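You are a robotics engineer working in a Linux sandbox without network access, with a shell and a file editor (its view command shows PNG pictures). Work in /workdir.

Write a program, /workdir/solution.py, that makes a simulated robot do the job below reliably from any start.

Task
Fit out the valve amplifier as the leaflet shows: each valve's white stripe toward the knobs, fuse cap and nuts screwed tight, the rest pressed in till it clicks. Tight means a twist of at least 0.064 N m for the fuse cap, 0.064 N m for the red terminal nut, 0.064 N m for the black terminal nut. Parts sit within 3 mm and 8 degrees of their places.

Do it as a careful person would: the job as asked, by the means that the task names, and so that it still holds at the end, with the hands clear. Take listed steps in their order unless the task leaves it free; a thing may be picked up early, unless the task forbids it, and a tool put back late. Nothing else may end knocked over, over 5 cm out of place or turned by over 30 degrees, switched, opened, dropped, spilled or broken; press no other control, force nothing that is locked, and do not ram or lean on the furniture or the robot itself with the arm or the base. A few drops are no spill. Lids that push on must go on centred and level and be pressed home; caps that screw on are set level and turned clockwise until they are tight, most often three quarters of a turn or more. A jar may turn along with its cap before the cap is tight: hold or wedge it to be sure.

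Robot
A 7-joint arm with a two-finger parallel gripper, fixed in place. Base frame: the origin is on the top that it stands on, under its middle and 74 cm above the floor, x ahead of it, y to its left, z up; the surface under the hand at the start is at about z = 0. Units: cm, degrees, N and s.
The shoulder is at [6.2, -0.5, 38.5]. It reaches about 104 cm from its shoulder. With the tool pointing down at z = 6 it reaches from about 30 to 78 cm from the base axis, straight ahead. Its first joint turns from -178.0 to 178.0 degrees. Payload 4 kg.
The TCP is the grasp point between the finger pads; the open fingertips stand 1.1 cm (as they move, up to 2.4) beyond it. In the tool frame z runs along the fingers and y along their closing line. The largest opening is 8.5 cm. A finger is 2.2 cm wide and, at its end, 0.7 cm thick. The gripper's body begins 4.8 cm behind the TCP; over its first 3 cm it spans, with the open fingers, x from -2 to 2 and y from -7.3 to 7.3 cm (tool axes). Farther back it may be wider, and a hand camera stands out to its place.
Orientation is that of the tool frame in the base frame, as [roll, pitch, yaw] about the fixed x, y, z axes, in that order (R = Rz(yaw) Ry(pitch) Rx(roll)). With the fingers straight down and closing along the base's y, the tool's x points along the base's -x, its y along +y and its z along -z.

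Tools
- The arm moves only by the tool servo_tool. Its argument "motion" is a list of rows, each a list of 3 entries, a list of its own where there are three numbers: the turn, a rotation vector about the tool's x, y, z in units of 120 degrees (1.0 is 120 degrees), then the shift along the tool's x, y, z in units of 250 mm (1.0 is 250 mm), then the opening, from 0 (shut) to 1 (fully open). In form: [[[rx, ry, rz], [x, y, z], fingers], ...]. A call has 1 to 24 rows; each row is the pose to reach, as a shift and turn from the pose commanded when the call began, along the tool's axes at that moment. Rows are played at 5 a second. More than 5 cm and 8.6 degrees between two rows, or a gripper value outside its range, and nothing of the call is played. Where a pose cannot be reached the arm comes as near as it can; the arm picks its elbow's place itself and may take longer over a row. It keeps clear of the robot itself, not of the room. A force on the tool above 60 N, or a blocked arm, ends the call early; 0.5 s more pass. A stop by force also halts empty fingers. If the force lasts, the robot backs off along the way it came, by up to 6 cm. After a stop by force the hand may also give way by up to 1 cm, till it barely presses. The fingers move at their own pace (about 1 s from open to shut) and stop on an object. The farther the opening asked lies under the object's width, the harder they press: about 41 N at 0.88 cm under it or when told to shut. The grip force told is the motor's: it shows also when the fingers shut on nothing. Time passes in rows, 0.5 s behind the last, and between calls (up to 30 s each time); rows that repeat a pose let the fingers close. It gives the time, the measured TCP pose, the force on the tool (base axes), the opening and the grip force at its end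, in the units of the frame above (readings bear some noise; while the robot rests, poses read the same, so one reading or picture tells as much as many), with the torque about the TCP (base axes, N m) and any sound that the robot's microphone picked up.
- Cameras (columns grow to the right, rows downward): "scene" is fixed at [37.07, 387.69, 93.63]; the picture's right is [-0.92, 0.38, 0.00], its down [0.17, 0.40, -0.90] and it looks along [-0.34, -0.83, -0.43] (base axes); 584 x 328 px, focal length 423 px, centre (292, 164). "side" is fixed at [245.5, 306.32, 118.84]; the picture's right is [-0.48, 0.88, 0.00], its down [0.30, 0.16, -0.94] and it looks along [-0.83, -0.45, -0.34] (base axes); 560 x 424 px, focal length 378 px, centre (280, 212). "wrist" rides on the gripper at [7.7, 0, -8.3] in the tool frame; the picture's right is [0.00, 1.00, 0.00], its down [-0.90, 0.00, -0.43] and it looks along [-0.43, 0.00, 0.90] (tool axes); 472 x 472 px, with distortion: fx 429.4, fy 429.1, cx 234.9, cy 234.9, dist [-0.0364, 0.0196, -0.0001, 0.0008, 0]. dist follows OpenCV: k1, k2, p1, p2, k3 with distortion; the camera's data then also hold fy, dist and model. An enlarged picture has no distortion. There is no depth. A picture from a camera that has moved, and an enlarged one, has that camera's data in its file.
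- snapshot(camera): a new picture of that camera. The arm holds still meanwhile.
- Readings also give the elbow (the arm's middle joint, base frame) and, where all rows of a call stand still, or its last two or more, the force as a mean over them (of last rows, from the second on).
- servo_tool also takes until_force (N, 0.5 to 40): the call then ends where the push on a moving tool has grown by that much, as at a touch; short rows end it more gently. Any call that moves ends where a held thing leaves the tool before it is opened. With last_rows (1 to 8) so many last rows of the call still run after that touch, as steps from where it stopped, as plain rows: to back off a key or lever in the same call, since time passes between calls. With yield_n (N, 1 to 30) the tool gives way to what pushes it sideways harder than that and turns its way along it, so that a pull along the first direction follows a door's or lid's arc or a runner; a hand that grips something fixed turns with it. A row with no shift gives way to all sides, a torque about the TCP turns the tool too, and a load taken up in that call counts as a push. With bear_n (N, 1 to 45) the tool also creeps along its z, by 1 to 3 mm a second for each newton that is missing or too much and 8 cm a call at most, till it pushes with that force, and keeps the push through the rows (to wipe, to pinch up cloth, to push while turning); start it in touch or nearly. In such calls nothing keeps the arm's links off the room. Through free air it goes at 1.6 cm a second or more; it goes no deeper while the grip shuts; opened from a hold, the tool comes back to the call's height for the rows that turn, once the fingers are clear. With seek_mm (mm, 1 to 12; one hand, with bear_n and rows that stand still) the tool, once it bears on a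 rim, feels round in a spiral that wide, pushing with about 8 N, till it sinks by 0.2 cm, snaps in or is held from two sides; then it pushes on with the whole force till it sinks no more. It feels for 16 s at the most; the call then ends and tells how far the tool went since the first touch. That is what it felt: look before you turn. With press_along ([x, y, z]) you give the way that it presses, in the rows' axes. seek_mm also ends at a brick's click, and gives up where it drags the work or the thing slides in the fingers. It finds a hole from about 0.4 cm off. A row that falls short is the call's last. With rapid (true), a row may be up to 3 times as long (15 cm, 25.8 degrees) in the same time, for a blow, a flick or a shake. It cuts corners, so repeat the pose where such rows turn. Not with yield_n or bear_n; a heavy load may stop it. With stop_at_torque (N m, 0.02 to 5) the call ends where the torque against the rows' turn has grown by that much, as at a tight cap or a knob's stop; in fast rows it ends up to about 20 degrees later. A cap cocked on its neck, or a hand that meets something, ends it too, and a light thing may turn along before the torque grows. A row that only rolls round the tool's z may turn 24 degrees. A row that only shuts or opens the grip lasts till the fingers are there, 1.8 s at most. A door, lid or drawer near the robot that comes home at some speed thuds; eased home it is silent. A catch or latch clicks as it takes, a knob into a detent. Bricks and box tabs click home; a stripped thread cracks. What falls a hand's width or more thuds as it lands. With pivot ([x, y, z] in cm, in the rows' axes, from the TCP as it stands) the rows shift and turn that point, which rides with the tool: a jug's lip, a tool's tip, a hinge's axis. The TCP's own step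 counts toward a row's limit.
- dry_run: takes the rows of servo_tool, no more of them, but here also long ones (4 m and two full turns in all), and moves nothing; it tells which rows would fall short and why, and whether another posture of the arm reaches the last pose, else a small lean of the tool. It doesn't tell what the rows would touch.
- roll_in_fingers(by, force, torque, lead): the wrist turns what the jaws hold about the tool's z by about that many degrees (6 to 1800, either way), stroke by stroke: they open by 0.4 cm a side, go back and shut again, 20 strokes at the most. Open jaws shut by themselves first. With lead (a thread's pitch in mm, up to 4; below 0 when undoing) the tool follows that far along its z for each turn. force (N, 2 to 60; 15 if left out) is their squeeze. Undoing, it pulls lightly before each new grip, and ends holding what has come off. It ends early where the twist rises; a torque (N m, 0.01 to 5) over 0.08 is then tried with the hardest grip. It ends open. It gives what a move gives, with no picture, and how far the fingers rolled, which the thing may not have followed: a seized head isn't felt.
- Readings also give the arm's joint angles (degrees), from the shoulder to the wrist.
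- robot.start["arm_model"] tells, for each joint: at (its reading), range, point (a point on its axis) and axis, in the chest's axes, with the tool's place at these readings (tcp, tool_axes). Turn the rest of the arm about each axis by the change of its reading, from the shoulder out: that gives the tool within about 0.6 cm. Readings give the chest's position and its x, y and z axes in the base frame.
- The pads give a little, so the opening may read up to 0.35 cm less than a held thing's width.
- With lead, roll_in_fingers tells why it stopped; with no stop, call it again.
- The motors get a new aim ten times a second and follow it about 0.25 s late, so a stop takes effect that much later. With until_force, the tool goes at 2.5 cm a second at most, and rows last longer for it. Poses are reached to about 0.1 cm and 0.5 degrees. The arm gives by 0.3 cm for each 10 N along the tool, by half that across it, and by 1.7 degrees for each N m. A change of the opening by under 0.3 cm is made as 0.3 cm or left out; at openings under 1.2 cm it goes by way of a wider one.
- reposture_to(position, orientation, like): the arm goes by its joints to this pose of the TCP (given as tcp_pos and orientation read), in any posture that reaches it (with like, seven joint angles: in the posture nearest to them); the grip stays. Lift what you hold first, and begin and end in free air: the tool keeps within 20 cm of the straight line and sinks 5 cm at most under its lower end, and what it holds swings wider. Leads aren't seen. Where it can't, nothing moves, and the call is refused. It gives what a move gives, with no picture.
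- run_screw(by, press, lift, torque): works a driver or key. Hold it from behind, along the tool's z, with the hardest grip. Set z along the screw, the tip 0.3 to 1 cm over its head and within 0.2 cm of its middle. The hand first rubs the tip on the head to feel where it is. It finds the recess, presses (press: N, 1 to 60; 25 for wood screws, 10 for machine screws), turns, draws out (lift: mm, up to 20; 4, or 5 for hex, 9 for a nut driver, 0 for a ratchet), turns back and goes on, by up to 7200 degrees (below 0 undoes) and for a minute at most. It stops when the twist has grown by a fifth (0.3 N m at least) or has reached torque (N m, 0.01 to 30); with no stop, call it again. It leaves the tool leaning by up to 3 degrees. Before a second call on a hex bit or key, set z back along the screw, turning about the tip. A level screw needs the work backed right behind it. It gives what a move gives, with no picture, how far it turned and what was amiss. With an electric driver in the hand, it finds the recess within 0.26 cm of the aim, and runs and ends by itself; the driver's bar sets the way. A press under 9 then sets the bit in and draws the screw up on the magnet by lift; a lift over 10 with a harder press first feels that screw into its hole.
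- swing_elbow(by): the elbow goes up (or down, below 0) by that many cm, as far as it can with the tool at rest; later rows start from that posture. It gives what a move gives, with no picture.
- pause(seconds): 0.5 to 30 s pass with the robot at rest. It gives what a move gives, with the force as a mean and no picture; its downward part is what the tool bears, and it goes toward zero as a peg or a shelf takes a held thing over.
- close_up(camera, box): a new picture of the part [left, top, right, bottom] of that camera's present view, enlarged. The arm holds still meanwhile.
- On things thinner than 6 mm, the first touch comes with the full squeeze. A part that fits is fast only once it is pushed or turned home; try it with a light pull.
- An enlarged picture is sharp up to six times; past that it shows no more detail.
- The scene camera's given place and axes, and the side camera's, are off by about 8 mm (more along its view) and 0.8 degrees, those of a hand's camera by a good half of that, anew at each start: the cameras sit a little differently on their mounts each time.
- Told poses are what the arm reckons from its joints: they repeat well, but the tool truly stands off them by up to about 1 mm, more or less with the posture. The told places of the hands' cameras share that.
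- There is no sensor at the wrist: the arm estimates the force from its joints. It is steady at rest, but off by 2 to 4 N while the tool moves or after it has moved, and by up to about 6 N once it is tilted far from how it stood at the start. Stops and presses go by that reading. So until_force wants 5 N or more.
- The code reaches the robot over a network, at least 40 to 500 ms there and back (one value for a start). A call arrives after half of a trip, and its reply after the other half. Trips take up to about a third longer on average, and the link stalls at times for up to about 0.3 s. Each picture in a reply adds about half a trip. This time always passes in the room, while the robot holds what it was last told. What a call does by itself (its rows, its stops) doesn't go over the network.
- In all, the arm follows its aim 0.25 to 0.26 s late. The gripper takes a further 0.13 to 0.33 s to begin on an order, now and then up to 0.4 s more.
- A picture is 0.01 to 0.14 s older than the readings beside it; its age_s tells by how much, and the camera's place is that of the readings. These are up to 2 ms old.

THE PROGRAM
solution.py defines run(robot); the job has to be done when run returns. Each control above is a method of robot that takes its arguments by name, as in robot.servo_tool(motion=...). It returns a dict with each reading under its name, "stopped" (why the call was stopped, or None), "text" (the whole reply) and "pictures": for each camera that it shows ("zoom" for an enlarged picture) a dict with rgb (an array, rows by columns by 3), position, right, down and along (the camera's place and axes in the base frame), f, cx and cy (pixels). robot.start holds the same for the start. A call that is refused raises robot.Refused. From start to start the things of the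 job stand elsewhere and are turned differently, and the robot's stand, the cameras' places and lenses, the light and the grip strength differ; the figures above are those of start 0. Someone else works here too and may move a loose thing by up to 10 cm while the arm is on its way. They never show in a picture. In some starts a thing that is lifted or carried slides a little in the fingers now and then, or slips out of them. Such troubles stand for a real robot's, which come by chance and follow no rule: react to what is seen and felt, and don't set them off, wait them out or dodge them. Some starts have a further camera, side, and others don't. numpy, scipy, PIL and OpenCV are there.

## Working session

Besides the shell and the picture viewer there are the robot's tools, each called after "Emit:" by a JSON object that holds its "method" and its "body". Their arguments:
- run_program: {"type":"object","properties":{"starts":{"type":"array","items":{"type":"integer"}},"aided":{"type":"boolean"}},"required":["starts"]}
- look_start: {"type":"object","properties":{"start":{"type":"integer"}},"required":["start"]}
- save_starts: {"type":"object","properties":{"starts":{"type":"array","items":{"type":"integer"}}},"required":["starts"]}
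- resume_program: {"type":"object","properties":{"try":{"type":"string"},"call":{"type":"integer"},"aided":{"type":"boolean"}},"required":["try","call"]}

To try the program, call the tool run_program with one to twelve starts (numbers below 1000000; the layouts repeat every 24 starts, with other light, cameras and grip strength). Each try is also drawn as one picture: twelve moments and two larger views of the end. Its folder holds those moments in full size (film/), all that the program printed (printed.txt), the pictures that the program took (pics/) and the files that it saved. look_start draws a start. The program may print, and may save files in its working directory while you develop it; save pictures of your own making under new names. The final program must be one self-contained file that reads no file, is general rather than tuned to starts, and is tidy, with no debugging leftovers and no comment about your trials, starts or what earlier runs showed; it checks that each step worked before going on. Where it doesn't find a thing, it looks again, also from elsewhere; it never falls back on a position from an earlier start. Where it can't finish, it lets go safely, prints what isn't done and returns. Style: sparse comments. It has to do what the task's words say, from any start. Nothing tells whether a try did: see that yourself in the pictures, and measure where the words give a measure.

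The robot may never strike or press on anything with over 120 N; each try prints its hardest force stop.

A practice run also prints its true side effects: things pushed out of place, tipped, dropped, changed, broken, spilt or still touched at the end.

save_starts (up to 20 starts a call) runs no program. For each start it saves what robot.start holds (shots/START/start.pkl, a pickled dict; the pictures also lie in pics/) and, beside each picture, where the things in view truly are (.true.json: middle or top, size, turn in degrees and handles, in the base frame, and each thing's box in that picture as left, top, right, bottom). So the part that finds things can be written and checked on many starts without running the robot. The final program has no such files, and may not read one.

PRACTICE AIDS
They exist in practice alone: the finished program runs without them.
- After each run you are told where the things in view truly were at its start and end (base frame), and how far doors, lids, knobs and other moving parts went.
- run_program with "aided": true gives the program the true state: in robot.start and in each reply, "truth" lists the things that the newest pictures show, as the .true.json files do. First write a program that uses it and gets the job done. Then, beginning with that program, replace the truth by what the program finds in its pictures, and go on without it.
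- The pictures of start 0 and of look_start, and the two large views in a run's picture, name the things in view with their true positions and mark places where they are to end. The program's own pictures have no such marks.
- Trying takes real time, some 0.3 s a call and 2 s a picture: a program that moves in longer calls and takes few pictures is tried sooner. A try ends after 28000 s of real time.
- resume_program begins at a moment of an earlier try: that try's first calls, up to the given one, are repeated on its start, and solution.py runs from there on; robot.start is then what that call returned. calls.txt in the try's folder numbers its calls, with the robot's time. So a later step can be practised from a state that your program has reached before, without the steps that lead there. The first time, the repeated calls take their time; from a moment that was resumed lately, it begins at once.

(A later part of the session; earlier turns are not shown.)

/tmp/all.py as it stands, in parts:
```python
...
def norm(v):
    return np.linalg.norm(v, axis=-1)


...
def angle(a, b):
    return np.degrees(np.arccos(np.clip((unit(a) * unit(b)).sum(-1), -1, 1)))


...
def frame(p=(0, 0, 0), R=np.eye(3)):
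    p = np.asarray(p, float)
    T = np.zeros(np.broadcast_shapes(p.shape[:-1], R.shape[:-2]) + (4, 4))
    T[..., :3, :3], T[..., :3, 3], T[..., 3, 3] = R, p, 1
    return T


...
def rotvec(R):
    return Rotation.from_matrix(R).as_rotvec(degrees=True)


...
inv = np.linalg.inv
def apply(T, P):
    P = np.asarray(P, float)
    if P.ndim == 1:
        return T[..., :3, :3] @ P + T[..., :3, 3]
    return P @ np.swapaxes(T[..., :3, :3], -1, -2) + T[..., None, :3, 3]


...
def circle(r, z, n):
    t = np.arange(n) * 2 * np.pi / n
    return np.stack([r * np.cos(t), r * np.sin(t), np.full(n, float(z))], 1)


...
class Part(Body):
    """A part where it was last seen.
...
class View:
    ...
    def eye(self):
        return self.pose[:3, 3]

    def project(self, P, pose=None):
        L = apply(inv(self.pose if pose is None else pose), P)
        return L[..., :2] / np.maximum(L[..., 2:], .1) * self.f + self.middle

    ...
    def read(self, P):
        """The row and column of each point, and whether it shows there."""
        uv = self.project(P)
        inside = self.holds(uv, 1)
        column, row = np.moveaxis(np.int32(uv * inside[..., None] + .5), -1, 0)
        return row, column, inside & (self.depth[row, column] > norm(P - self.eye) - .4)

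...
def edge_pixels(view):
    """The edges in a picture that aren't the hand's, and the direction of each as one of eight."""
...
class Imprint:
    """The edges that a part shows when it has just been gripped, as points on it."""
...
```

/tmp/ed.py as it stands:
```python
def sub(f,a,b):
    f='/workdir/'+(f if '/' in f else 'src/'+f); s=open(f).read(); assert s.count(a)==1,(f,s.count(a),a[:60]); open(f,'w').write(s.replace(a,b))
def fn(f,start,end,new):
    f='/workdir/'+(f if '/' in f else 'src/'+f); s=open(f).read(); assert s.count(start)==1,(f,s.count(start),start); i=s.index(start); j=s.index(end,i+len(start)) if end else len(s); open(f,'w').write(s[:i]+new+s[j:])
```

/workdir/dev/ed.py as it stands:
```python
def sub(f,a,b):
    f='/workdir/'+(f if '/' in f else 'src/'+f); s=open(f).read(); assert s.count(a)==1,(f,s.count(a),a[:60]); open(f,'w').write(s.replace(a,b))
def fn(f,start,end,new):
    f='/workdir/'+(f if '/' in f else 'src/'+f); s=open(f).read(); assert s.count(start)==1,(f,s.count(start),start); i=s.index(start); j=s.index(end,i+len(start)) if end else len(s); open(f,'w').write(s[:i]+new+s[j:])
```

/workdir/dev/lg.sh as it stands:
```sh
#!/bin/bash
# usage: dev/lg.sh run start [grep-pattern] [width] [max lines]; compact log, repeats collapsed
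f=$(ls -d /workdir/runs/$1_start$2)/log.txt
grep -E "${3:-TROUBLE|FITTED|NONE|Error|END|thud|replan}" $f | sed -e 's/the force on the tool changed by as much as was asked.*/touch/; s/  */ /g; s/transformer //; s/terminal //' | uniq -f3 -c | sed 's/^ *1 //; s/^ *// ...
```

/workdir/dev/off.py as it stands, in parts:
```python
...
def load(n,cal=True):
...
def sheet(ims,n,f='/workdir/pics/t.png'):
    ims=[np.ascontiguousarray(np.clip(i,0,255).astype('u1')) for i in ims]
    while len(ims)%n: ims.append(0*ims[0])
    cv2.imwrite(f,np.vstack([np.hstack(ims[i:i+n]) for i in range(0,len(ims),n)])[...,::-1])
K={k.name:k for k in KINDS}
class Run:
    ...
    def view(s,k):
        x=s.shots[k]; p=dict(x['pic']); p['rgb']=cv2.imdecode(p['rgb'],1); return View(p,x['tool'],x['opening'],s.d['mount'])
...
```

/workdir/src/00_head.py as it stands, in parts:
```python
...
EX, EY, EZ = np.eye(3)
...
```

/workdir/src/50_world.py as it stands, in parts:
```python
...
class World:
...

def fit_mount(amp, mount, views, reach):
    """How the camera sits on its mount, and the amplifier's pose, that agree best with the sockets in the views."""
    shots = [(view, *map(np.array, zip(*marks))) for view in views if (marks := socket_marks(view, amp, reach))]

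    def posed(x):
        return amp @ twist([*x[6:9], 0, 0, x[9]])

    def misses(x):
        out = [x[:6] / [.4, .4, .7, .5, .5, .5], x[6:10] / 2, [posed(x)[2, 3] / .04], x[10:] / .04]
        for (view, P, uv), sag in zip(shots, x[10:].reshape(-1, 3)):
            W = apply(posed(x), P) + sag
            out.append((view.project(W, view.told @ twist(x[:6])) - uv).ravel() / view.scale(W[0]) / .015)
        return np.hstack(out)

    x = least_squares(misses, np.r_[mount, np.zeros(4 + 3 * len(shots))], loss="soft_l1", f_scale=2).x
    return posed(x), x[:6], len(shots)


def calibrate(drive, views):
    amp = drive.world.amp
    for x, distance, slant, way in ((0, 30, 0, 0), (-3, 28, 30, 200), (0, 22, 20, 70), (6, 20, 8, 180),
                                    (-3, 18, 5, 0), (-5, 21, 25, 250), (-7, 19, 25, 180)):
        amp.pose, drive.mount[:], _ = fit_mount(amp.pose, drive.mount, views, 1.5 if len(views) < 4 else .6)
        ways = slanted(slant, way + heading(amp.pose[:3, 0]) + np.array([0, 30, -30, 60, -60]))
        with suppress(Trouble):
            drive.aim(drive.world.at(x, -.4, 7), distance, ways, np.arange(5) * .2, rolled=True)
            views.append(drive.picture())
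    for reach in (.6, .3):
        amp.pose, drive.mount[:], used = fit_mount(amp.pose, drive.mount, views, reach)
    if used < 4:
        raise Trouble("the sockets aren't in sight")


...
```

Emit:
{"method": "run_program", "body": {"starts": [24,27,29,31,33,35,37,38], "aided": true}}

```text
start 24: the program ran to its end; ended at 869 s after 400 calls; force stops 1, the hardest at 60 N; side effects: none; picture: runs/028_start24/film.png
truly, at the start (base frame, cm): fuse middle [47.1, 5.5, 1.6], turned -135.0 degrees; transformer cover middle [25.6, -44.2, 2.9], turned -113.0 degrees; transformer cover middle [15.4, -35.3, 2.9], turned -49.0 degrees; small valve middle [62.5, 18.8, 1.4], turned -2.0 degrees; small valve middle [73.5, 5.9, 1.4], turned -126.0 degrees; valve shield middle [19.7, 8.4, 2.1], turned 17.0 degrees; valve shield middle [35.9, 18.4, 2.1], turned 38.0 degrees; large valve middle [65.5, 12.7, 5.9], turned 139.0 degrees; large valve middle [51.8, 19.7, 2.0], turned -84.0 degrees; orange knob middle [55.4, 27.1, 0.8], turned -135.0 degrees; switch tip middle [59.7, 22.9, 0.9], turned -135.0 degrees; valve holder middle [54.5, 7.8, 0.8], turned -135.0 degrees; black knob middle [59.5, 31.2, 0.8], turned -135.0 degrees; cap nut middle [63.8, 27.0, 0.8], turned -135.0 degrees; black knob middle [57.6, 37.1, 0.8], turned -135.0 degrees; thumb wheel middle [64.7, 18.0, 0.4], turned -135.0 degrees
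truly, at the end (base frame, cm): fuse middle [34.5, 3.9, 5.9], turned -4.0 degrees; transformer cover middle [23.8, -21.7, 8.5], turned -135.0 degrees; transformer cover middle [41.5, -4.0, 8.5], turned -135.0 degrees; lamp lens middle [30.8, 28.9, 0.8], turned 19.0 degrees; small valve middle [73.5, 5.9, 1.4], turned -126.0 degrees; valve shield middle [19.7, 8.4, 2.1], turned 17.0 degrees; valve shield middle [35.9, 18.4, 2.1], turned 38.0 degrees; large valve middle [65.5, 12.7, 5.9], turned 139.0 degrees; large valve middle [51.8, 19.7, 2.0], turned -84.0 degrees; amplifier chassis middle [28.3, -8.5, 5.3], turned -135.0 degrees; valve holder middle [54.4, 7.8, 0.8], turned -135.0 degrees; leaflet middle [48.7, -28.6, 13.3], turned -133.0 degrees
Not done: fuse, fuse cap, red terminal nut, black terminal nut, lamp lens, large knob, small knob, small valve, small valve, valve shield, valve shield, medium valve, large valve, large valve

start 27: the program did not end by itself; ended at 115 s after 57 calls; force stops 0; side effects: none; picture: runs/028_start27/film.png
truly, at the start (base frame, cm): fuse middle [47.1, 5.5, 1.6], turned -135.0 degrees; transformer cover middle [18.4, -33.7, 2.9], turned 142.0 degrees; lamp lens middle [39.0, -18.0, 0.8], turned 161.0 degrees; small valve middle [59.1, -1.9, 1.4], turned 178.0 degrees; small valve middle [44.1, -13.2, 1.4], turned -31.0 degrees; valve shield middle [21.6, 14.5, 2.1], turned 44.0 degrees; valve shield middle [42.1, 20.9, 2.1], turned -162.0 degrees; medium valve middle [53.1, 19.6, 1.8], turned -75.0 degrees; large valve middle [70.5, -5.8, 2.0], turned -163.0 degrees; large valve middle [36.4, 29.8, 2.0], turned 98.0 degrees; leaflet middle [47.6, -27.8, 13.3], turned -135.0 degrees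; amplifier chassis middle [28.3, -8.5, 5.3], turned -135.0 degrees; valve holder middle [54.4, 7.8, 0.8], turned -135.0 degrees
truly, at the end (base frame, cm): transformer cover middle [18.4, -33.7, 2.9], turned 142.0 degrees; capacitor middle [-2.0, -25.6, 1.8], turned -76.0 degrees; capacitor middle [10.3, -26.0, 1.8], turned -144.0 degrees; fuse cap middle [-0.7, -36.5, 1.2], turned 34.0 degrees; red terminal nut middle [19.5, -42.9, 0.9], turned 7.0 degrees; large knob middle [7.8, -36.9, 0.9], turned -76.0 degrees; small knob middle [10.3, -44.5, 0.9], turned 51.0 degrees; valve shield middle [21.6, 14.5, 2.1], turned 44.0 degrees; valve shield middle [42.1, 20.9, 2.1], turned -162.0 degrees; medium valve middle [53.1, 19.6, 1.8], turned -75.0 degrees; large valve middle [70.5, -5.8, 2.0], turned -163.0 degrees; large valve middle [36.4, 29.8, 2.0], turned 98.0 degrees; amplifier chassis middle [28.3, -8.5, 5.3], turned -135.0 degrees; leaflet middle [47.6, -27.8, 13.3], turned -135.0 degrees

start 29: the program ran to its end; ended at 1992 s after 853 calls; force stops 0; side effects: none; picture: runs/028_start29/film.png
truly, at the start (base frame, cm): capacitor middle [44.9, -1.8, 1.8], turned 38.0 degrees; lamp lens middle [48.8, 38.1, 0.8], turned -103.0 degrees; small valve middle [57.2, 42.1, 1.4], turned -133.0 degrees; valve shield middle [11.4, 27.5, 2.1], turned -157.0 degrees; valve shield middle [25.3, 40.6, 2.1], turned 173.0 degrees; medium valve middle [4.6, 53.7, 1.8], turned 8.0 degrees; large valve middle [46.6, 44.6, 2.0], turned 5.0 degrees; large valve middle [41.6, 37.2, 6.3], turned -90.0 degrees; leaflet middle [58.4, 14.0, 13.3], turned -90.0 degrees; amplifier chassis middle [31.0, 14.0, 5.3], turned -90.0 degrees
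truly, at the end (base frame, cm): transformer cover middle [37.2, 26.5, 8.5], turned -90.0 degrees; transformer cover middle [37.2, 1.5, 8.5], turned -90.0 degrees; small knob middle [20.7, -27.0, 0.9], turned -52.0 degrees; valve shield middle [11.4, 27.5, 2.1], turned -157.0 degrees; valve shield middle [25.3, 40.6, 2.1], turned 173.0 degrees; medium valve middle [4.6, 53.7, 1.8], turned 8.0 degrees; large valve middle [46.6, 44.6, 2.0], turned 5.0 degrees; large valve middle [41.6, 37.2, 6.3], turned -90.0 degrees; amplifier chassis middle [31.0, 14.0, 5.3], turned -90.0 degrees
Not done: small knob, small valve, small valve, valve shield, valve shield, medium valve, large valve, large valve

start 31: the program ran to its end; ended at 1399 s after 580 calls; force stops 0; side effects: none; picture: runs/028_start31/film.png
truly, at the start (base frame, cm): fuse middle [49.7, 2.3, 1.6], turned -134.0 degrees; small valve middle [50.9, -11.1, 1.4], turned 144.0 degrees; small valve middle [74.4, -11.3, 1.4], turned -153.0 degrees; valve shield middle [48.9, 22.9, 2.1], turned 52.0 degrees; valve shield middle [25.8, 13.7, 2.1], turned -163.0 degrees; medium valve middle [66.3, 12.9, 1.8], turned -150.0 degrees; large valve middle [64.3, -4.2, 2.0], turned 138.0 degrees; leaflet middle [51.2, -31.4, 13.3], turned -135.0 degrees; amplifier chassis middle [31.8, -12.0, 5.3], turned -135.0 degrees; valve holder middle [57.0, 4.8, 0.8], turned -134.0 degrees
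truly, at the end (base frame, cm): fuse middle [38.0, 5.1, 5.9], turned -6.0 degrees; transformer cover middle [45.0, -7.6, 8.5], turned -135.0 degrees; transformer cover middle [27.4, -25.3, 8.5], turned -135.0 degrees; capacitor middle [39.0, -13.6, 8.7], turned -64.0 degrees; fuse cap middle [31.8, 1.8, 6.7], turned 29.0 degrees; lamp lens middle [41.3, 12.1, 0.8], turned -173.0 degrees; small valve middle [50.9, -11.1, 1.4], turned 144.0 degrees; valve shield middle [48.9, 22.9, 2.1], turned 52.0 degrees; valve shield middle [25.8, 13.7, 2.1], turned -163.0 degrees; medium valve middle [66.3, 12.9, 1.8], turned -150.0 degrees; large valve middle [38.3, 28.0, 2.0], turned 172.0 degrees; large valve middle [64.3, -4.2, 2.0], turned 138.0 degrees; amplifier chassis middle [31.8, -12.0, 5.3], turned -135.0 degrees; valve holder middle [57.0, 4.8, 0.8], turned -134.0 degrees
Stopped: no fuse cap is in sight.
Not done: fuse cap, red terminal nut, black terminal nut, lamp lens, large knob, small knob, small valve, small valve, valve shield, valve shield, medium valve, large valve, large valve

start 33: the program ran to its end; ended at 2841 s after 1245 calls; force stops 1, the hardest at 74 N; side effects: none; picture: runs/028_start33/film.png
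truly, at the start (base frame, cm): transformer cover middle [10.6, -45.2, 2.9], turned -134.0 degrees; small valve middle [47.7, 7.9, 1.4], turned 124.0 degrees; valve shield middle [72.5, -4.5, 2.1], turned 149.0 degrees; valve shield middle [39.4, 12.8, 2.1], turned -64.0 degrees; large valve middle [31.1, 24.6, 2.0], turned 49.0 degrees; large valve middle [19.9, 11.2, 2.0], turned -25.0 degrees; leaflet middle [51.2, -31.4, 13.3], turned -135.0 degrees; amplifier chassis middle [31.8, -12.0, 5.3], turned -135.0 degrees
truly, at the end (base frame, cm): transformer cover middle [45.0, -7.6, 8.5], turned 45.0 degrees; transformer cover middle [27.4, -25.3, 8.5], turned -135.0 degrees; capacitor middle [33.4, -19.2, 8.7], turned -85.0 degrees; capacitor middle [39.0, -13.6, 8.7], turned 7.0 degrees; red terminal nut middle [20.6, -13.6, 7.1], turned -46.0 degrees; black terminal nut middle [17.2, -17.0, 7.1], turned -77.0 degrees; small knob middle [24.9, -9.3, 6.7], turned 63.0 degrees; small valve middle [22.2, -21.1, 10.1], turned -135.0 degrees; valve shield middle [22.2, -21.1, 10.5], turned 92.0 degrees; valve shield middle [40.9, -2.4, 10.5], turned 100.0 degrees; medium valve middle [31.5, -11.7, 10.9], turned -135.0 degrees; large valve middle [36.2, -7.1, 11.8], turned -136.0 degrees; large valve middle [26.9, -16.4, 11.8], turned -135.0 degrees; amplifier chassis middle [31.8, -12.0, 5.3], turned -135.0 degrees; leaflet middle [51.8, -31.9, 13.3], turned -134.0 degrees

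start 35: the program ran to its end; ended at 2368 s after 1074 calls; force stops 0; side effects: none; picture: runs/028_start35/film.png
truly, at the start (base frame, cm): fuse middle [34.4, 42.2, 1.6], turned -90.0 degrees; transformer cover middle [53.6, -17.4, 2.9], turned -130.0 degrees; capacitor middle [17.6, -11.5, 1.8], turned -89.0 degrees; lamp lens middle [17.0, 37.3, 0.8], turned -72.0 degrees; small valve middle [29.2, 43.2, 1.4], turned 158.0 degrees; small valve middle [58.6, 50.1, 1.4], turned -123.0 degrees; valve shield middle [48.0, 45.5, 2.1], turned -98.0 degrees; valve shield middle [21.8, 43.7, 2.1], turned 82.0 degrees; medium valve middle [9.1, 45.5, 1.8], turned 119.0 degrees; large valve middle [44.2, 60.8, 2.1], turned -101.0 degrees; large valve middle [17.0, 60.3, 2.0], turned -146.0 degrees; orange knob middle [25.0, 63.4, 0.8], turned -90.0 degrees; valve holder middle [38.0, 49.0, 0.8], turned -90.0 degrees; switch tip middle [31.0, 63.4, 0.9], turned -90.0 degrees; black knob middle [25.0, 69.2, 0.8], turned -90.0 degrees; amplifier chassis middle [31.0, 19.0, 5.3], turned -90.0 degrees
truly, at the end (base frame, cm): transformer cover middle [37.2, 31.5, 8.5], turned 90.0 degrees; transformer cover middle [37.2, 6.5, 8.5], turned -90.0 degrees; capacitor middle [37.2, 15.0, 8.7], turned -114.0 degrees; small valve middle [41.0, -10.9, 4.2], turned 57.0 degrees; valve shield middle [48.0, 45.5, 2.1], turned -98.0 degrees; valve shield middle [21.8, 43.7, 2.1], turned 82.0 degrees; medium valve middle [9.1, 45.5, 1.8], turned 119.0 degrees; large valve middle [44.2, 60.8, 2.1], turned -101.0 degrees; large valve middle [17.0, 60.3, 2.0], turned -146.0 degrees; leaflet middle [58.4, 19.0, 13.3], turned -90.0 degrees; amplifier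 chassis middle [31.0, 19.0, 5.3], turned -90.0 degrees
Not done: small valve, valve shield, valve shield, medium valve, large valve, large valve

start 37: the program ran to its end; ended at 707 s after 294 calls; force stops 1, the hardest at 60 N; side effects: none; picture: runs/028_start37/film.png
truly, at the start (base frame, cm): fuse middle [34.4, 42.2, 1.6], turned -90.0 degrees; transformer cover middle [35.4, -14.9, 2.9], turned 71.0 degrees; lamp lens middle [28.0, 41.1, 0.8], turned 131.0 degrees; small knob middle [45.0, 17.4, 0.9], turned 56.0 degrees; small valve middle [40.4, 59.9, 1.4], turned -92.0 degrees; small valve middle [52.7, 62.6, 1.4], turned -86.0 degrees; valve shield middle [11.7, 32.1, 2.1], turned -165.0 degrees; valve shield middle [6.9, 53.1, 2.1], turned -167.0 degrees; medium valve middle [24.3, 49.1, 1.8], turned 43.0 degrees; large valve middle [50.5, 43.8, 2.0], turned 96.0 degrees; large valve middle [51.2, 51.4, 2.0], turned 101.0 degrees; amplifier chassis middle [31.0, 19.0, 5.3], turned -90.0 degrees; valve holder middle [38.0, 49.0, 0.8], turned -90.0 degrees; orange knob middle [25.0, 63.4, 0.8], turned -90.0 degrees
truly, at the end (base frame, cm): fuse middle [25.1, 31.5, 5.9], turned 79.0 degrees; transformer cover middle [37.2, 6.5, 8.5], turned 90.0 degrees; transformer cover middle [37.2, 31.5, 8.5], turned 90.0 degrees; lamp lens middle [28.0, 41.1, 0.8], turned 131.0 degrees; small valve middle [40.4, 59.9, 1.4], turned -91.0 degrees; small valve middle [52.7, 62.6, 1.4], turned -86.0 degrees; valve shield middle [11.7, 32.1, 2.1], turned -165.0 degrees; valve shield middle [6.9, 53.1, 2.1], turned -167.0 degrees; medium valve middle [24.3, 49.1, 1.8], turned 43.0 degrees; large valve middle [50.5, 43.8, 2.0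], turned 96.0 degrees; large valve middle [51.2, 51.4, 2.0], turned 101.0 degrees; amplifier chassis middle [31.0, 19.0, 5.3], turned -90.0 degrees; valve holder middle [38.0, 49.0, 0.8], turned -90.0 degrees; leaflet middle [58.5, 19.1, 13.3], turned -90.0 degrees; orange knob middle [25.0, 63.4, 0.8], turned -90.0 degrees
Not done: fuse, fuse cap, red terminal nut, black terminal nut, lamp lens, large knob, small knob, small valve, small valve, valve shield, valve shield, medium valve, large valve, large valve

start 38: the program ran to its end; ended at 1581 s after 605 calls; force stops 0; side effects: none; picture: runs/028_start38/film.png
truly, at the start (base frame, cm): fuse middle [45.3, 9.2, 1.6], turned -133.0 degrees; transformer cover middle [18.0, -36.0, 2.9], turned -69.0 degrees; transformer cover middle [24.2, -48.4, 2.9], turned -25.0 degrees; lamp lens middle [66.4, 4.1, 0.8], turned 106.0 degrees; small valve middle [50.2, -1.2, 1.4], turned -124.0 degrees; valve shield middle [31.8, 27.6, 2.1], turned 127.0 degrees; valve shield middle [42.3, 18.8, 4.9], turned -120.0 degrees; medium valve middle [40.4, 10.3, 5.0], turned -28.0 degrees; large valve middle [68.7, -6.2, 2.0], turned -72.0 degrees; large valve middle [23.2, 15.2, 2.0], turned 87.0 degrees; valve holder middle [52.5, 11.7, 0.8], turned -133.0 degrees; switch tip middle [59.7, 22.9, 0.9], turned -135.0 degrees; thumb wheel middle [64.7, 18.0, 0.4], turned -135.0 degrees; orange knob middle [55.4, 27.1, 0.8], turned -135.0 degrees; thumb wheel middle [68.9, 13.8, 0.4], turned -135.0 degrees; cap nut middle [63.8, 27.0, 0.8], turned -135.0 degrees
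truly, at the end (base frame, cm): transformer cover middle [41.5, -4.0, 8.5], turned 45.0 degrees; transformer cover middle [23.8, -21.7, 8.5], turned 45.0 degrees; red terminal nut middle [20.4, -9.4, 6.6], turned -83.0 degrees; black terminal nut middle [-0.7, -30.5, 0.9], turned -71.0 degrees; large knob middle [9.8, -40.4, 0.9], turned 91.0 degrees; valve shield middle [31.8, 27.6, 2.1], turned 127.0 degrees; valve shield middle [42.3, 18.8, 4.9], turned -120.0 degrees; medium valve middle [40.4, 10.3, 5.0], turned -28.0 degrees; large valve middle [68.7, -6.2, 2.0], turned -72.0 degrees; large valve middle [23.2, 15.2, 2.0], turned 87.0 degrees; amplifier chassis middle [28.3, -8.5, 5.3], turned -135.0 degrees; leaflet middle [47.9, -28.2, 13.3], turned -134.0 degrees
Stopped: no red terminal nut is in sight.
Not done: red terminal nut, black terminal nut, lamp lens, large knob, small knob, small valve, small valve, valve shield, valve shield, medium valve, large valve, large valve
```

```bash
cd /workdir
for s in 24 27 29 31 33 35 37 38; do echo "== $s"; dev/lg.sh 028 $s "TROUBLE|NONE|Error|thud|SLID|crack|pop|REFUSED" 150 7; done
```

```text
== 24
[248 c86 p31] inhand SLID [-0.02 0. 0.57] 0.5 0.3 346 err [-0.08 0.09 0.61] tilt 0.2 0 yaw 45.4 -135.0
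[270 c96 p33] TROUBLE the cover doesn't go in
[271 c97 p33] servo_tool {} [41.42, -3.99, 19.6] F [-1.6, 0.1, -1.6] w 5.6 heard: pop
[274 c98 p34] inhand SLID [-0.01 -0.38 0.56] 0.45 0.32 346 err [-0.09 0.04 0.54] tilt 0.4 0 yaw 45.1 -135.0
[506 c240 p59] inhand SLID [0.15 0. 0.09] 0.75 0.35 386 err [-0.03 0.02 0.08] tilt 0.3 0 yaw -165.1 25.0
[648 c336 p76] inhand SLID [0.03 0.3 0.35] 0.63 0.25 302 err [0. 0.01 0.21] tilt 0.3 0 yaw 15.0 -150.0
[690 c372 p84] inhand SLID [ 0.63 -31.05 1.45] 0.58 0.31 54 err [-0.01 0. 0.01] tilt 0.0 0 yaw -135.0 -137.0
== 27
== 29
[249 c83 p31] inhand SLID [-0.03 0.22 0.3 ] 0.65 0.49 292 err [ 0.01 -0.12 -0.02] tilt 0.1 0 yaw -90.0 -90.0
[436 c191 p51] inhand SLID [0.2 0.38 0.1 ] 0.67 0.25 388 err [0.01 0.02 0.01] tilt 0.2 0 yaw -89.9 84.0
[534 c262 p63] inhand SLID [-0.19 -9.3 -0.55] 0.48 0.34 354 err [ 0.05 -0.04 -0.01] tilt 0.3 0 yaw -75.2 98.0
[535 c263 p63] TROUBLE the part slid in the fingers
[676 c370 p84] inhand SLID [-0.38 1.42 0.47] 0.5 0.34 313 err [-0.03 0.09 0.01] tilt 0.1 0 yaw 134.9 -168.0
12 [1577 c786 p117] TROUBLE no way to grip the small knob
== 31
[417 c183 p50] inhand SLID [-0.18 0. -0.08] 0.57 0.19 391 err [ 0.06 -0.02 -0.15] tilt 0.2 0 yaw -149.8 41.0
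[637 c330 p74] inhand SLID [ 1.77 -26.03 1.96] 0.63 0.25 51 err [ 0.12 -0.11 -0.01] tilt 0.1 0 yaw -135.1 -135.0
[674 c357 p79] EXAMINE fuse cap [ 28.77 -51.02 0.85] NONE
[768 c412 p103] TROUBLE the fuse cap has moved
[778 c419 p105] EXAMINE fuse cap [ 28.89 -50.73 1.14] NONE
[883 c482 p129] inhand SLID [ 1.25 -24.68 2.24] 0.3 0.14 355 err [0.03 0.02 0.01] tilt 0.1 0 yaw 75.0 -128.0
[895 c486 p130] inhand SLID [-1.84 0.22 2.37] 0.27 0.08 355 err [-0.55 1.8 -1.54] tilt 0.0 25 yaw 149.8 -51.0
== 33
[350 c141 p45] inhand SLID [0.11 0.38 0.09] 0.74 0.6 355 err [ 0.15 0.04 -0.06] tilt 89.5 89 yaw 161.3 -25.0
[409 c176 p50] inhand SLID [0.14 0.22 0.1 ] 0.69 0.28 385 err [-0.02 0.04 0.01] tilt 0.2 0 yaw -165.2 7.0
[519 c261 p65] TROUBLE stopped in row 2: the force on the tool passed its limit at 74 N (the readings are from after the stop); the commanded pose is 
[561 c292 p69] EXAMINE fuse cap [20.38 10.86 1.15] NONE
[749 c378 p80] TROUBLE the red nut has moved
[762 c384 p82] EXAMINE red nut [ 7.69 -15.97 0.83] NONE
[1725 c849 p136] inhand SLID [-0.23 -0.52 -0.01] 0.47 0.26 350 err [-0.07 0.07 0.18] tilt 0.1 1 yaw 125.8 20.0
== 35
[545 c274 p65] TROUBLE the capacitor has moved
[553 c281 p67] EXAMINE capacitor [ 5.07 57.01 2.98] NONE
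[1750 c924 p149] TROUBLE no place to look from
[1787 c952 p154] inhand SLID [-0.22 -0.07 0. ] 0.55 0.32 343 err [ 0.02 -0.03 0.19] tilt 0.3 1 yaw 161.8 -35.0
12 [1848 c1004 p165] TROUBLE no place to look from
== 37
[570 c282 p69] inhand SLID [ 1.52 -28.05 1.2 ] 0.79 0.46 41 err [-0.05 0.12 0.08] tilt 0.7 1 yaw -75.3 -72.0
[597 c291 p71] TROUBLE stopped in row 2: the force on the tool passed its limit at 60 N (the readings are from after the stop); the commanded pose is 
11 [603 c293 p71] TROUBLE no way to grip the fuse
== 38
[236 c75 p30] TROUBLE the cover slipped out
[277 c97 p35] inhand SLID [-0.12 1.58 0.58] 0.31 0.18 352 err [-0.02 0. 0.38] tilt 0.2 0 yaw -134.7 45.0
[580 c268 p67] inhand SLID [0.09 0.07 0.16] 0.61 0.27 383 err [-0.1 0.01 0.06] tilt 0.1 0 yaw -165.0 15.0
[876 c416 p87] reposture_to {} [2.17, -22.34, 15.61] F [1.5, -1.2, -0.9] w 0.65 heard: thud stopped: the held thing left the tool; the commanded pose 
[876 c416 p87] TROUBLE the red nut slipped out
[886 c422 p89] EXAMINE red nut [ 2.17 -22.34 0.85] NONE
3 [978 c457 p96] TROUBLE the red nut doesn't go ingrep: /workdir/runs/028_start27/log.txt: No such file or directory
```

```bash
cd /workdir; tail -3 runs/028_start27/printed.txt | cut -c1-200; tail -4 runs/028_start27/log.txt | cut -c1-200; grep -h " press " runs/028_start*/log.txt | grep -E "snap|fuse" | sed 's/.*press //' | awk '{k=$1" "$2; if($1=="fuse"||$1=="capacitor")k=$1; f=$(NF); if(f=="snap")f=$(NF-1)"s"; a[k]=a[k]" "f} END{for(k in a)print k":"a[k]}' | cut -c1-260
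```

```text
valve shield: 21.1s 30.0s
small valve: 22.2s 22.9s 26.4s
large knob: 20.6s 26.4s 27.3s
transformer cover: 14.9s 22.2s 19.2s 16.0s 15.0s 24.4s 13.6s 11.7s 25.3s 17.3s 19.0s 23.1s 18.7s 23.9s
capacitor: 18.8s 31.2s 27.1s 29.6s 34.6s 17.1s 21.8s 27.4s 24.2s 30.1s 28.9s 29.3s 22.9s 19.6s
lamp lens: 24.7s 15.0s 30.6s
large valve: 23.0s 18.9s
medium valve: 19.5s
small knob: 18.0s 30.0s
fuse: 5.5 9.3 9.3 5.0 14.3 3.0 21.9 8.1 13.2 20.7 24.7 26.4 30.4 35.7 43.3 1.1 1.3 -0.6 -0.1 0.6 5.0 9.9 13.6 7.6 15.6 19.8 27.5 32.9 37.9 4.6 12.9 18.0 23.5 25.4 33.0 38.4 46.1 11.4 16.2 23.0 27.7 34.7 39.4 46.9 10.1 18.4 23.9 31.9 37.7 45.9tail: cannot open 'runs/028_start27/log.txt' for reading: No such file or directory
```

```bash
cd /workdir; ls -la runs/028_start27 | head; cat runs/028_start27/printed.txt | tail -3; tail -2 runs/028_start27/calls.txt; dmesg 2>/dev/null | tail -3 | cut -c1-220; free -m | head -2; echo; sed -e 's/the force on the tool changed by as much as was asked.*/touch/; s/  */ /g; s/stops so far[^N]*N//' runs/028_start24/log.txt | sed -n '/c86 p31/,/c98 p34/p' | cut -c1-150; echo; sed -e 's/the force on the tool changed by as much as was asked.*/touch/; s/  */ /g; s/stops so far[^N]*N//' runs/028_start24/log.txt | sed -n '/STEP fuse/,$p' | grep -v -E "press|refit" | cut -c1-170 | head -24
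```

```text
total 1100
drwxr-xr-x  4 agent agent    4096 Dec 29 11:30 .
drwxr-xr-x 67 agent agent    4096 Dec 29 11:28 ..
-rw-r--r--  1 agent agent    1202 Jan  1  1970 calls.txt
drwxr-xr-x  2 agent agent    4096 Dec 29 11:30 film
-rw-r--r--  1 agent agent 1006283 Jan  1  1970 film.png
drwxr-xr-x  2 agent agent    4096 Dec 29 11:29 pics
-rw-r--r--  1 agent agent       0 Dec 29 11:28 printed.txt
-rw-r--r--  1 agent agent   97959 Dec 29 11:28 solution.py
56 114.6 s reposture_to
57 114.8 s close_up
               total        used        free      shared  buff/cache   available
Mem:            3984         282        3792          13          67        3702

[248 c86 p31] inhand SLID [-0.02 0. 0.57] 0.5 0.3 346 err [-0.08 0.09 0.61] tilt 0.2 0 yaw 45.4 -135.0
[250 c87 p31] replan 2.81
[253 c90 p32] inhand [-0.03 -0.07 0. ] 0.54 0.53 346 err [-0.04 0.02 -0.03] tilt 0.3 0 yaw 44.9 -135.0
[255 c91 p33] amp shift [-0.02 -0.03 -0.06]
[261 c95 p33] servo_tool {'until_force': 7} [41.48, -3.97, 11.69] F [-3.4, 0.1, 0.7] w 5.6 stopped in row 12: touch
[270 c96 p33] servo_tool {'bear_n': 10} [41.47, -4.0, 11.59] F [-1.7, 0.9, 0.9] w 5.6 the tool went since the first touch: [-0.04, 0.01, -0.1] heard: 
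[270 c96 p33] TROUBLE the transformer cover doesn't go in
[271 c97 p33] servo_tool {} [41.42, -3.99, 19.6] F [-1.6, 0.1, -1.6] w 5.6 heard: pop
[274 c98 p34] inhand SLID [-0.01 -0.38 0.56] 0.45 0.32 346 err [-0.09 0.04 0.54] tilt 0.4 0 yaw 45.1 -135.0

[665 c352 p79] STEP fuse (-14, -6.8)
[672 c357 p81] EXAMINE fuse [47.05 5.58 1.58] score 1 err [-0.05 0.08 -0.02] tilt 0.0 0 yaw -135.0 -135.0 False
[673 c357 p81] plan 2.0 goal [33.32 6.31 5.81] 0 hold [-0. 0. 4.81] lean 0/0 open 2.2 2.2
[684 c368 p83] took w 0.6 0.6
[690 c372 p84] inhand SLID [ 0.63 -31.05 1.45] 0.58 0.31 54 err [-0.01 0. 0.01] tilt 0.0 0 yaw -135.0 -137.0
[692 c373 p84] replan 2.3
[704 c377 p85] inhand [0.66 2.1 1.54] 0.6 0.55 54 err [-0.17 0.4 -1.14] tilt 0.3 31 yaw 0.0 0.0
[705 c378 p86] amp shift [ 0.03 -0.04 0. ]
[709 c382 p86] servo_tool {'until_force': 7} [33.89, 4.32, 11.86] F [-1.0, -0.3, 0.5] w 0.6 stopped in row 6: touch
[726 c383 p86] servo_tool {'bear_n': 10} [34.3, 2.97, 9.04] F [-1.7, -1.8, 0.3] w 0.56 the tool went since the first touch: [0.37, -1.27, -2.82] stopped in row 3: it sank
[726 c383 p86] felt in [ 0.42 -1.34 -2.26] F [-1.7 -1.8 0.3] 
[738 c391 p86] servo_tool {} [34.55, 2.4, 8.17] F [-1.0, -2.3, 1.0] w 0.56 stopped in row 2: the force on the tool passed its limit at 60 N (the readings are from after t
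[738 c391 p86] TROUBLE stopped in row 2: the force on the tool passed its limit at 60 N (the readings are from after the stop); the commanded pose is now the measured one
[741 c393 p86] STEP fuse (-14, -6.8)
[744 c393 p86] TROUBLE no way to grip the fuse
[744 c393 p86] STEP fuse (-14, -6.8)
[747 c393 p86] TROUBLE no way to grip the fuse
[747 c393 p86] STEP fuse (-14, -6.8)
[751 c393 p86] TROUBLE no way to grip the fuse
[751 c393 p86] STEP fuse (-14, -6.8)
[755 c393 p86] TROUBLE no way to grip the fuse
[755 c393 p86] STEP fuse (-14, -6.8)
[758 c393 p86] TROUBLE no way to grip the fuse
[758 c393 p86] STEP fuse (-14, -6.8)
```

```bash
cd /workdir; export OMP_NUM_THREADS=1 OPENBLAS_NUM_THREADS=1; cat > /tmp/a.py <<'E'
exec(open('/workdir/dev/off.py').read())
import re
for s in (24,29,31,33,35,37,38):
    R=Run('028_start%d'%s); ref=None; out=[]
    for k,x in enumerate(R.shots):
        if not x['held']: ref=None; continue
        n,g=x['held']; T=[t for t in x['truth'] or [] if t['name']==n]
        if not T: continue
        m=apply(x['tool']@g,EZ*K[n].height/2); t=min(T,key=lambda t:norm(m-t['centre'])); c=apply(inv(x['tool']),t['centre'])
        if ref is None: ref=(c,t['tilt']-angle((x['tool']@g)[:3,2],EZ),g,x['tool'][2,:3]); continue
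        dt=t['tilt']-angle((x['tool']@ref[2])[:3,2],EZ)-ref[1]
        if norm(c-ref[0])>.22 or abs(dt)>2.5:
            out.append('%d %s d%s dt%.0f g0%s g%s'%(k,n.split()[-1],(c-ref[0]).round(1),dt,(-ref[3][[0,2]]).round(1),(-x['tool'][2,[0,2]]).round(1))); ref=(c,ref[1]+dt,ref[2],x['tool'][2,:3])
    print(s,sum(bool(x['held']) for x in R.shots),' | '.join(out))
E
python3 /tmp/a.py
```

```text
24 29 30 cover d[ 0.1 -0.   0.6] dt-0 g0[-0.  1.] g[0. 1.] | 33 cover d[-0.1 -0.1  0.5] dt-0 g0[0. 1.] g[-0.  1.] | 75 capacitor d[-0.   0.1  0.3] dt-0 g0[-0.  1.] g[-0.  1.]
29 40 
31 27 
33 71 175 valve d[ 0.1  0.  -0. ] dt3 g0[0. 1.] g[0. 1.]
35 46 
37 20 44 capacitor d[-0.1 -0.2  0. ] dt-0 g0[-0.5  0.9] g[0.9 0.5]
38 39 34 cover d[-0.1  0.1  0.5] dt-0 g0[-0.  1.] g[0. 1.]
```

```bash
cd /workdir; export OMP_NUM_THREADS=1 OPENBLAS_NUM_THREADS=1; cat > /tmp/a.py <<'E'
exec(open('/workdir/dev/off.py').read())
ims=[]
for s,b in [(24,83),(37,68),(29,62),(29,83)]:
    R=Run('028_start%d'%s); a=b-1
    A,B=R.view(a),R.view(b); n,g=R.shots[a]['held']; p=Part(K[n],A.tool@g); I=Imprint(p,A)
    for v in (A,B):
        im=v.rgb.copy()*1.3; uv,_=edge_pixels(v); im[uv[:,1],uv[:,0]]=(0,255,0)
        for u in v.project(apply(v.tool@g,I.points)): cv2.circle(im,tuple(np.int32(u)),1,(255,0,0),-1)
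        ims.append(cv2.resize(im[40:440,36:436],(330,330),interpolation=cv2.INTER_AREA))
sheet(ims[::2]+ims[1::2],4)
E
python3 /tmp/a.py
```

```text
(no output)
```

View /workdir/pics/t.png

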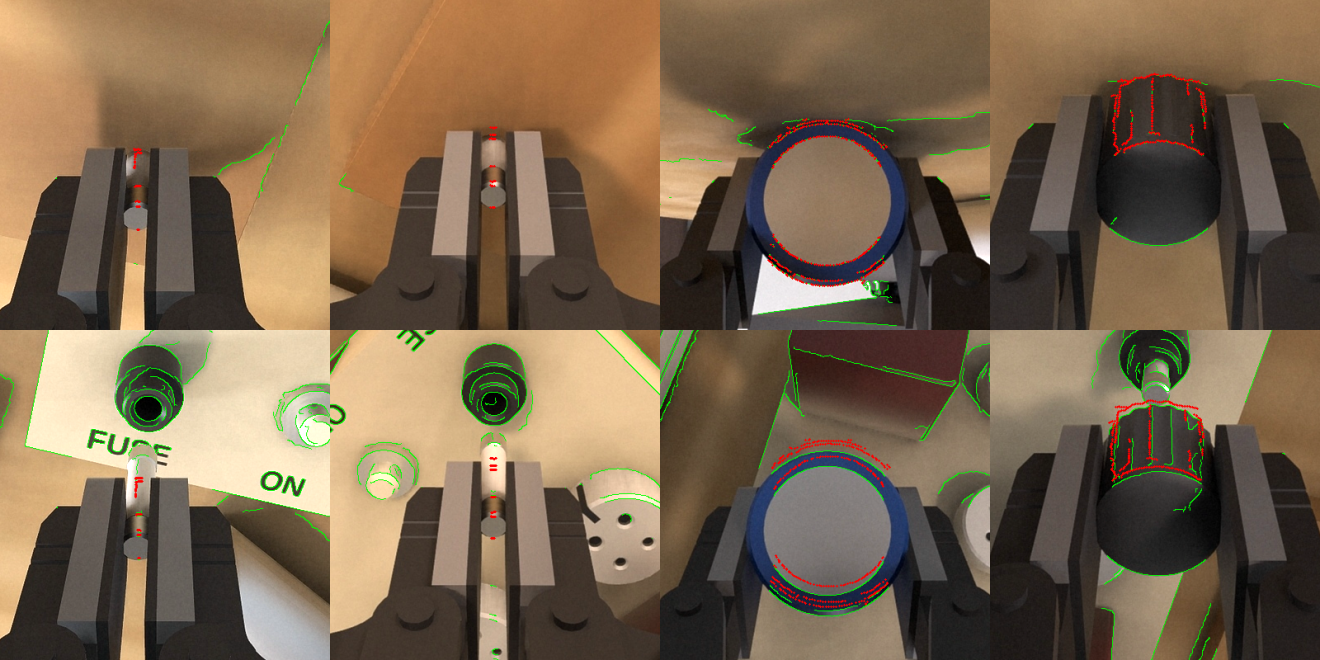

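```bash
cd /workdir; export OMP_NUM_THREADS=1 OPENBLAS_NUM_THREADS=1; cat > /tmp/a.py <<'E'
exec(open('/workdir/dev/off.py').read())
for s in (29,33):
    R=Run('028_start%d'%s); C=[inv(R.view(k).tool)@R.view(k).told for k in range(len(R.shots))]
    C0=C[3]; d=np.array([[*(inv(C0)@c)[:3,3],norm(rotvec((inv(C0)@c)[:3,:3]))] for c in C])
    print(np.percentile(np.abs(d),[50,90,100],axis=0))
    for k in np.argsort(-norm(d[:,:3]))[:5]: print(k,d[k],R.shots[k]['held'] and R.shots[k]['held'][0])
R=Run('028_start29')
for k in (61,62,82,83): v=R.view(k); print(k,v.f,v.middle,(inv(v.tool)@v.told)[:3,3], R.shots[k]['held'][1][:3,3])
E
python3 /tmp/a.py; grep -B12 "c262 p63" runs/028_start29/log.txt | cut -c1-150 | tail -9
```

```text
[[0.06 0.05 0.03 0.12]
 [0.1  0.11 0.09 0.19]
 [0.15 0.18 0.15 0.63]]
52 [ 0.11 -0.17 -0.1   0.1 ] None
51 [ 0.07 -0.18 -0.09  0.2 ] capacitor
61 [ 0.08 -0.16 -0.11  0.11] capacitor
50 [ 0.07 -0.18 -0.08  0.2 ] capacitor
27 [ 0.13 -0.12 -0.08  0.15] None
[[0.04 0.03 0.02 0.18]
 [0.09 0.08 0.05 0.26]
 [0.16 0.17 0.1  0.58]]
21 [0.07 0.17 0.01 0.2 ] None
155 [ 0.07  0.14 -0.09  0.25] valve shield
172 [ 0.15 -0.05 -0.06  0.22] None
171 [ 0.16  0.03 -0.04  0.15] None
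47 [ 0.1   0.12 -0.05  0.25] None
61 548.8 [237.7 164.2] [ 7.81  0.03 -8.22] [-2.88  0.    4.26]
62 548.8 [237.7 164.2] [ 7.6  -0.05 -8.23] [-2.88  0.    4.26]
82 810.6 [238.4  60.3] [ 7.73 -0.01 -8.18] [-0.07  0.    3.01]
83 810.6 [238.4  60.3] [ 7.66  0.01 -8.18] [-0.07  0.    3.01]
[492 c232 p58]      servo_tool {'until_force': 6} [9.47, 40.96, 3.1] F [0.9, -1.0, 1.1] w 3.48 stopped in row 5: the force on the tool changed by as m
[494 c234 p58] STEP capacitor (4, 6.2)
[504 c239 p60]    refit capacitor 0.5 share 0.68 err [ 0.11  0.12 -0.2 ] tilt 88.4 90 yaw 36.0 150.0
[504 c239 p60]    refit capacitor 0.15 share 0.62 err [ 0.11  0.07 -0.12] tilt 90.0 90 yaw 59.6 150.0
[504 c239 p60] EXAMINE capacitor [ 9.01 40.37  1.68] score 1.03 err [ 0.11  0.07 -0.12] tilt 90.0 90 yaw 59.6 150.0 False
[505 c239 p60]  plan 6.9 goal [37.26 10.16  5.58] 0 hold [1. 0. 5.] lean 44/44 open 2.2 2.2
[511 c243 p61]    refit capacitor 0.2 share 0.96 err [ 0.03  0.   -0.13] tilt 90.0 90 yaw 59.9 150.0
[517 c252 p62]  took w 3.48 3.5
[534 c262 p63]   inhand SLID [-0.19 -9.3  -0.55] 0.48 0.34 354 err [ 0.05 -0.04 -0.01] tilt 0.3 0 yaw -75.2 98.0
```

```bash
cd /workdir; export OMP_NUM_THREADS=1 OPENBLAS_NUM_THREADS=1; cat > /tmp/a.py <<'E'
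exec(open('/workdir/dev/off.py').read())
for s in (24,29,33,35,38):
    R=Run('028_start%d'%s); V=[R.view(k) for k in range(len(R.shots))]
    C=np.array([inv(v.tool)@v.told for v in V]); Cm=frame(C[:,:3,3].mean(0),Rotation.from_matrix(C[:,:3,:3]).mean().as_matrix())
    Y=[]
    for v,x in zip(V,R.shots):
        if not x['held']: continue
        n,g=x['held']; T=[t for t in x['truth'] or [] if t['name']==n]
        if not T: continue
        m=apply(x['tool']@g,EZ*K[n].height/2); t=min(T,key=lambda t:norm(m-t['centre']))
        Y.append([apply(inv(v.tool),t['centre'])[1],apply(inv(v.told@inv(Cm)),t['centre'])[1]])
    Y=np.array(Y); D=np.array([(v.told@inv(Cm))[:3,3]-v.tool[:3,3] for v in V]); Q=np.radians([x['q'] for x in R.shots])
    A=np.hstack([np.sin(Q),np.cos(Q),np.ones((len(Q),1))]); res=D-A@np.linalg.lstsq(A,D,rcond=None)[0]
    print(s,Cm[:3,3],'y std',Y.std(0).round(3),'mean',Y.mean(0),'D std',D.std(0).round(3),'res',res.std(0).round(3))
    if s==29:
        for k in (48,49,50,51,52,53,54,60,61,62,63): print(k,R.shots[k]['call'],D[k],R.shots[k]['q'].round())
st=pickle.load(open('shots/0/start.pkl','rb')); T=frame(st['tcp_pos'],Rotation.from_euler('xyz',st['orientation'],degrees=True).as_matrix()); print(apply(inv(T),st['pictures']['wrist']['position']))
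E
python3 /tmp/a.py
```

```text
24 [ 7.67  0.   -8.23] y std [0.04 0.05] mean [-0.01  0.  ] D std [0.03 0.03 0.02] res [0.02 0.02 0.02]
29 [ 7.66 -0.   -8.2 ] y std [0.05 0.07] mean [-0.02 -0.04] D std [0.03 0.03 0.02] res [0.02 0.02 0.02]
48 176 [-0.04  0.07 -0.05] [ 100.   79.  -36.   93. -105.  -96.   -1.]
49 183 [-0.06  0.03 -0.04] [ 101.   84.  -35.   90. -103.  -95.   -2.]
50 191 [ 0.01  0.12 -0.11] [ 46.  46.  -2. 103.  25.  57.  24.]
51 192 [ 0.01  0.13 -0.11] [ 46.  46.  -2. 103.  25.  57.  24.]
52 205 [ 0.05  0.13 -0.08] [ 46.  41.  -2. 102.  24.  63.  26.]
53 208 [ 0.01  0.09 -0.04] [   6.   40.   -0.  111.   28.   48. -148.]
54 210 [ 0.09  0.12 -0.08] [ 24.  52.   1. 104.  39.  56. -57.]
60 243 [ 0.07  0.11 -0.05] [ 76.  74.  -1.  61. -11.  89. -12.]
61 252 [ 0.08  0.09 -0.1 ] [ 76.  78.  -1.  59. -10.  87. -12.]
62 262 [ 0.02  0.09 -0.03] [  50.   49.   -3.  114. -136.  -58.   15.]
63 264 [ 0.01  0.09 -0.04] [  49.   42.   -4.  114. -138.  -63.   20.]
33 [ 7.67 -0.   -8.19] y std [0.05 0.05] mean [0.   0.01] D std [0.04 0.04 0.03] res [0.03 0.03 0.02]
35 [ 7.67 -0.   -8.21] y std [0.04 0.04] mean [-0.01 -0.01] D std [0.03 0.03 0.02] res [0.03 0.03 0.02]
38 [ 7.67  0.   -8.23] y std [0.03 0.03] mean [ 0.01 -0.  ] D std [0.03 0.03 0.02] res [0.02 0.03 0.02]
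[ 7.68  0.03 -8.2 ]
```

```bash
cd /workdir; export OMP_NUM_THREADS=1 OPENBLAS_NUM_THREADS=1; cat > /tmp/a.py <<'E'
exec(open('/workdir/dev/off.py').read())
import inspect
src=open('src/50_world.py').read(); src=src[src.index('def fit_mount'):src.index('def calibrate')].replace('return posed(x), x[:6], len(shots)','return posed(x), x[:6], x[10:].reshape(-1,3), misses(x)[11+3*len(shots):]'); exec(src)
for s in (24,29,31,33,35,37,38):
    R=Run('028_start%d'%s); V=[R.view(k) for k in range(26)]
    tr=[t for t in R.shots[0]['truth'] if t['name']=='amplifier chassis'][0]
    told=[v.told for v in V]; C=np.array([inv(v.tool)@v.told for v in V]); Rm=Rotation.from_matrix(C[:,:3,:3]).mean().as_matrix()
    A=np.vstack([np.hstack([v.tool[:3,:3],np.eye(3)]) for v in V]); y=np.hstack([v.told[:3,3]-v.tool[:3,3] for v in V])
    b=np.mean([v.told[:3,3]-apply(v.tool,(7.673,0,-8.222)) for v in V],0)
    rv=np.array([rotvec(v.told[:3,:3]@(v.tool[:3,:3]@Rm).T) for v in V])
    o=[]
    for mode in 'ABC':
        for v,t in zip(V,told): v.told=t if mode=='A' else v.tool@frame((7.673,0,-8.222),Rm) if mode=='B' else frame(-b)@t
        amp,m,sag,res=fit_mount(R.d['amp'],R.d['mount'],V[:8],.3)
        o.append('%s sag %.3f res %.2f amp %s'%(mode,np.sqrt((sag**2).mean()),np.sqrt((res**2).mean()),(apply(amp,(0,.05,0))-[*tr['centre'][:2],0])))
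    print(s,'b',b,'rv',rv.mean(0),rv.std(0),*o,sep='  ')
E
python3 /tmp/a.py
```

```text
Traceback (most recent call last):
  File "/tmp/a.py", line 6, in <module>
    tr=[t for t in R.shots[0]['truth'] if t['name']=='amplifier chassis'][0]
       ~~~~~~~~~~~~~~~~~~~~~~~~~~~~~~~~~~~~~~~~~~~~~~~~~~~~~~~~~~~~~~~~~~^^^
IndexError: list index out of range
```

```bash
cd /workdir; export OMP_NUM_THREADS=1 OPENBLAS_NUM_THREADS=1; sed -i "s/tr=\[t for t in R.shots\[0\]\['truth'\] if/tr=[t for x in R.shots for t in x['truth'] or [] if/" /tmp/a.py; python3 /tmp/a.py | cut -c1-230
```

```text
24  b  [-0.    0.05 -0.  ]  rv  [0.06 0.01 0.  ]  [0.03 0.04 0.04]  A sag 0.018 res 0.49 amp [-0.02  0.06  0.01]  B sag 0.020 res 0.57 amp [-0.01 -0.    0.02]  C sag 0.018 res 0.52 amp [-0.02  0.02  0.01]
29  b  [ 0.01  0.04 -0.05]  rv  [ 0.07 -0.01  0.  ]  [0.08 0.05 0.1 ]  A sag 0.017 res 0.78 amp [ 0.11  0.15 -0.02]  B sag 0.016 res 0.80 amp [ 0.1   0.07 -0.01]  C sag 0.015 res 0.70 amp [ 0.09  0.1  -0.02]
31  b  [ 0.04  0.03 -0.05]  rv  [-0.02 -0.03  0.01]  [0.05 0.05 0.07]  A sag 0.019 res 0.55 amp [ 0.1  -0.02 -0.04]  B sag 0.019 res 0.88 amp [ 0.03 -0.04  0.02]  C sag 0.018 res 0.56 amp [ 0.05 -0.06 -0.02]
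33  b  [-0.03  0.02 -0.06]  rv  [-0.01  0.08 -0.01]  [0.05 0.04 0.05]  A sag 0.018 res 0.57 amp [ 0.04 -0.04 -0.03]  B sag 0.015 res 0.68 amp [ 0.1  -0.03  0.01]  C sag 0.015 res 0.55 amp [ 0.06 -0.06 -0.01]
35  b  [-0.04 -0.01 -0.03]  rv  [-0.02 -0.01 -0.  ]  [0.03 0.03 0.03]  A sag 0.013 res 0.66 amp [ 0.03  0.02 -0.03]  B sag 0.017 res 0.68 amp [0.05 0.05 0.01]  C sag 0.012 res 0.68 amp [ 0.06  0.03 -0.02]
37  b  [-0.04  0.   -0.01]  rv  [-0.04 -0.09  0.  ]  [0.03 0.03 0.03]  A sag 0.023 res 0.82 amp [ 0.04  0.02 -0.06]  B sag 0.023 res 0.90 amp [ 0.03  0.04 -0.02]  C sag 0.022 res 0.79 amp [ 0.08  0.02 -0.06]
38  b  [ 0.   -0.01 -0.01]  rv  [-0.03 -0.03  0.01]  [0.04 0.05 0.07]  A sag 0.017 res 0.61 amp [-0.   -0.03  0.02]  B sag 0.023 res 0.69 amp [-0.02 -0.    0.04]  C sag 0.017 res 0.59 amp [-0.01 -0.02  0.02]
```

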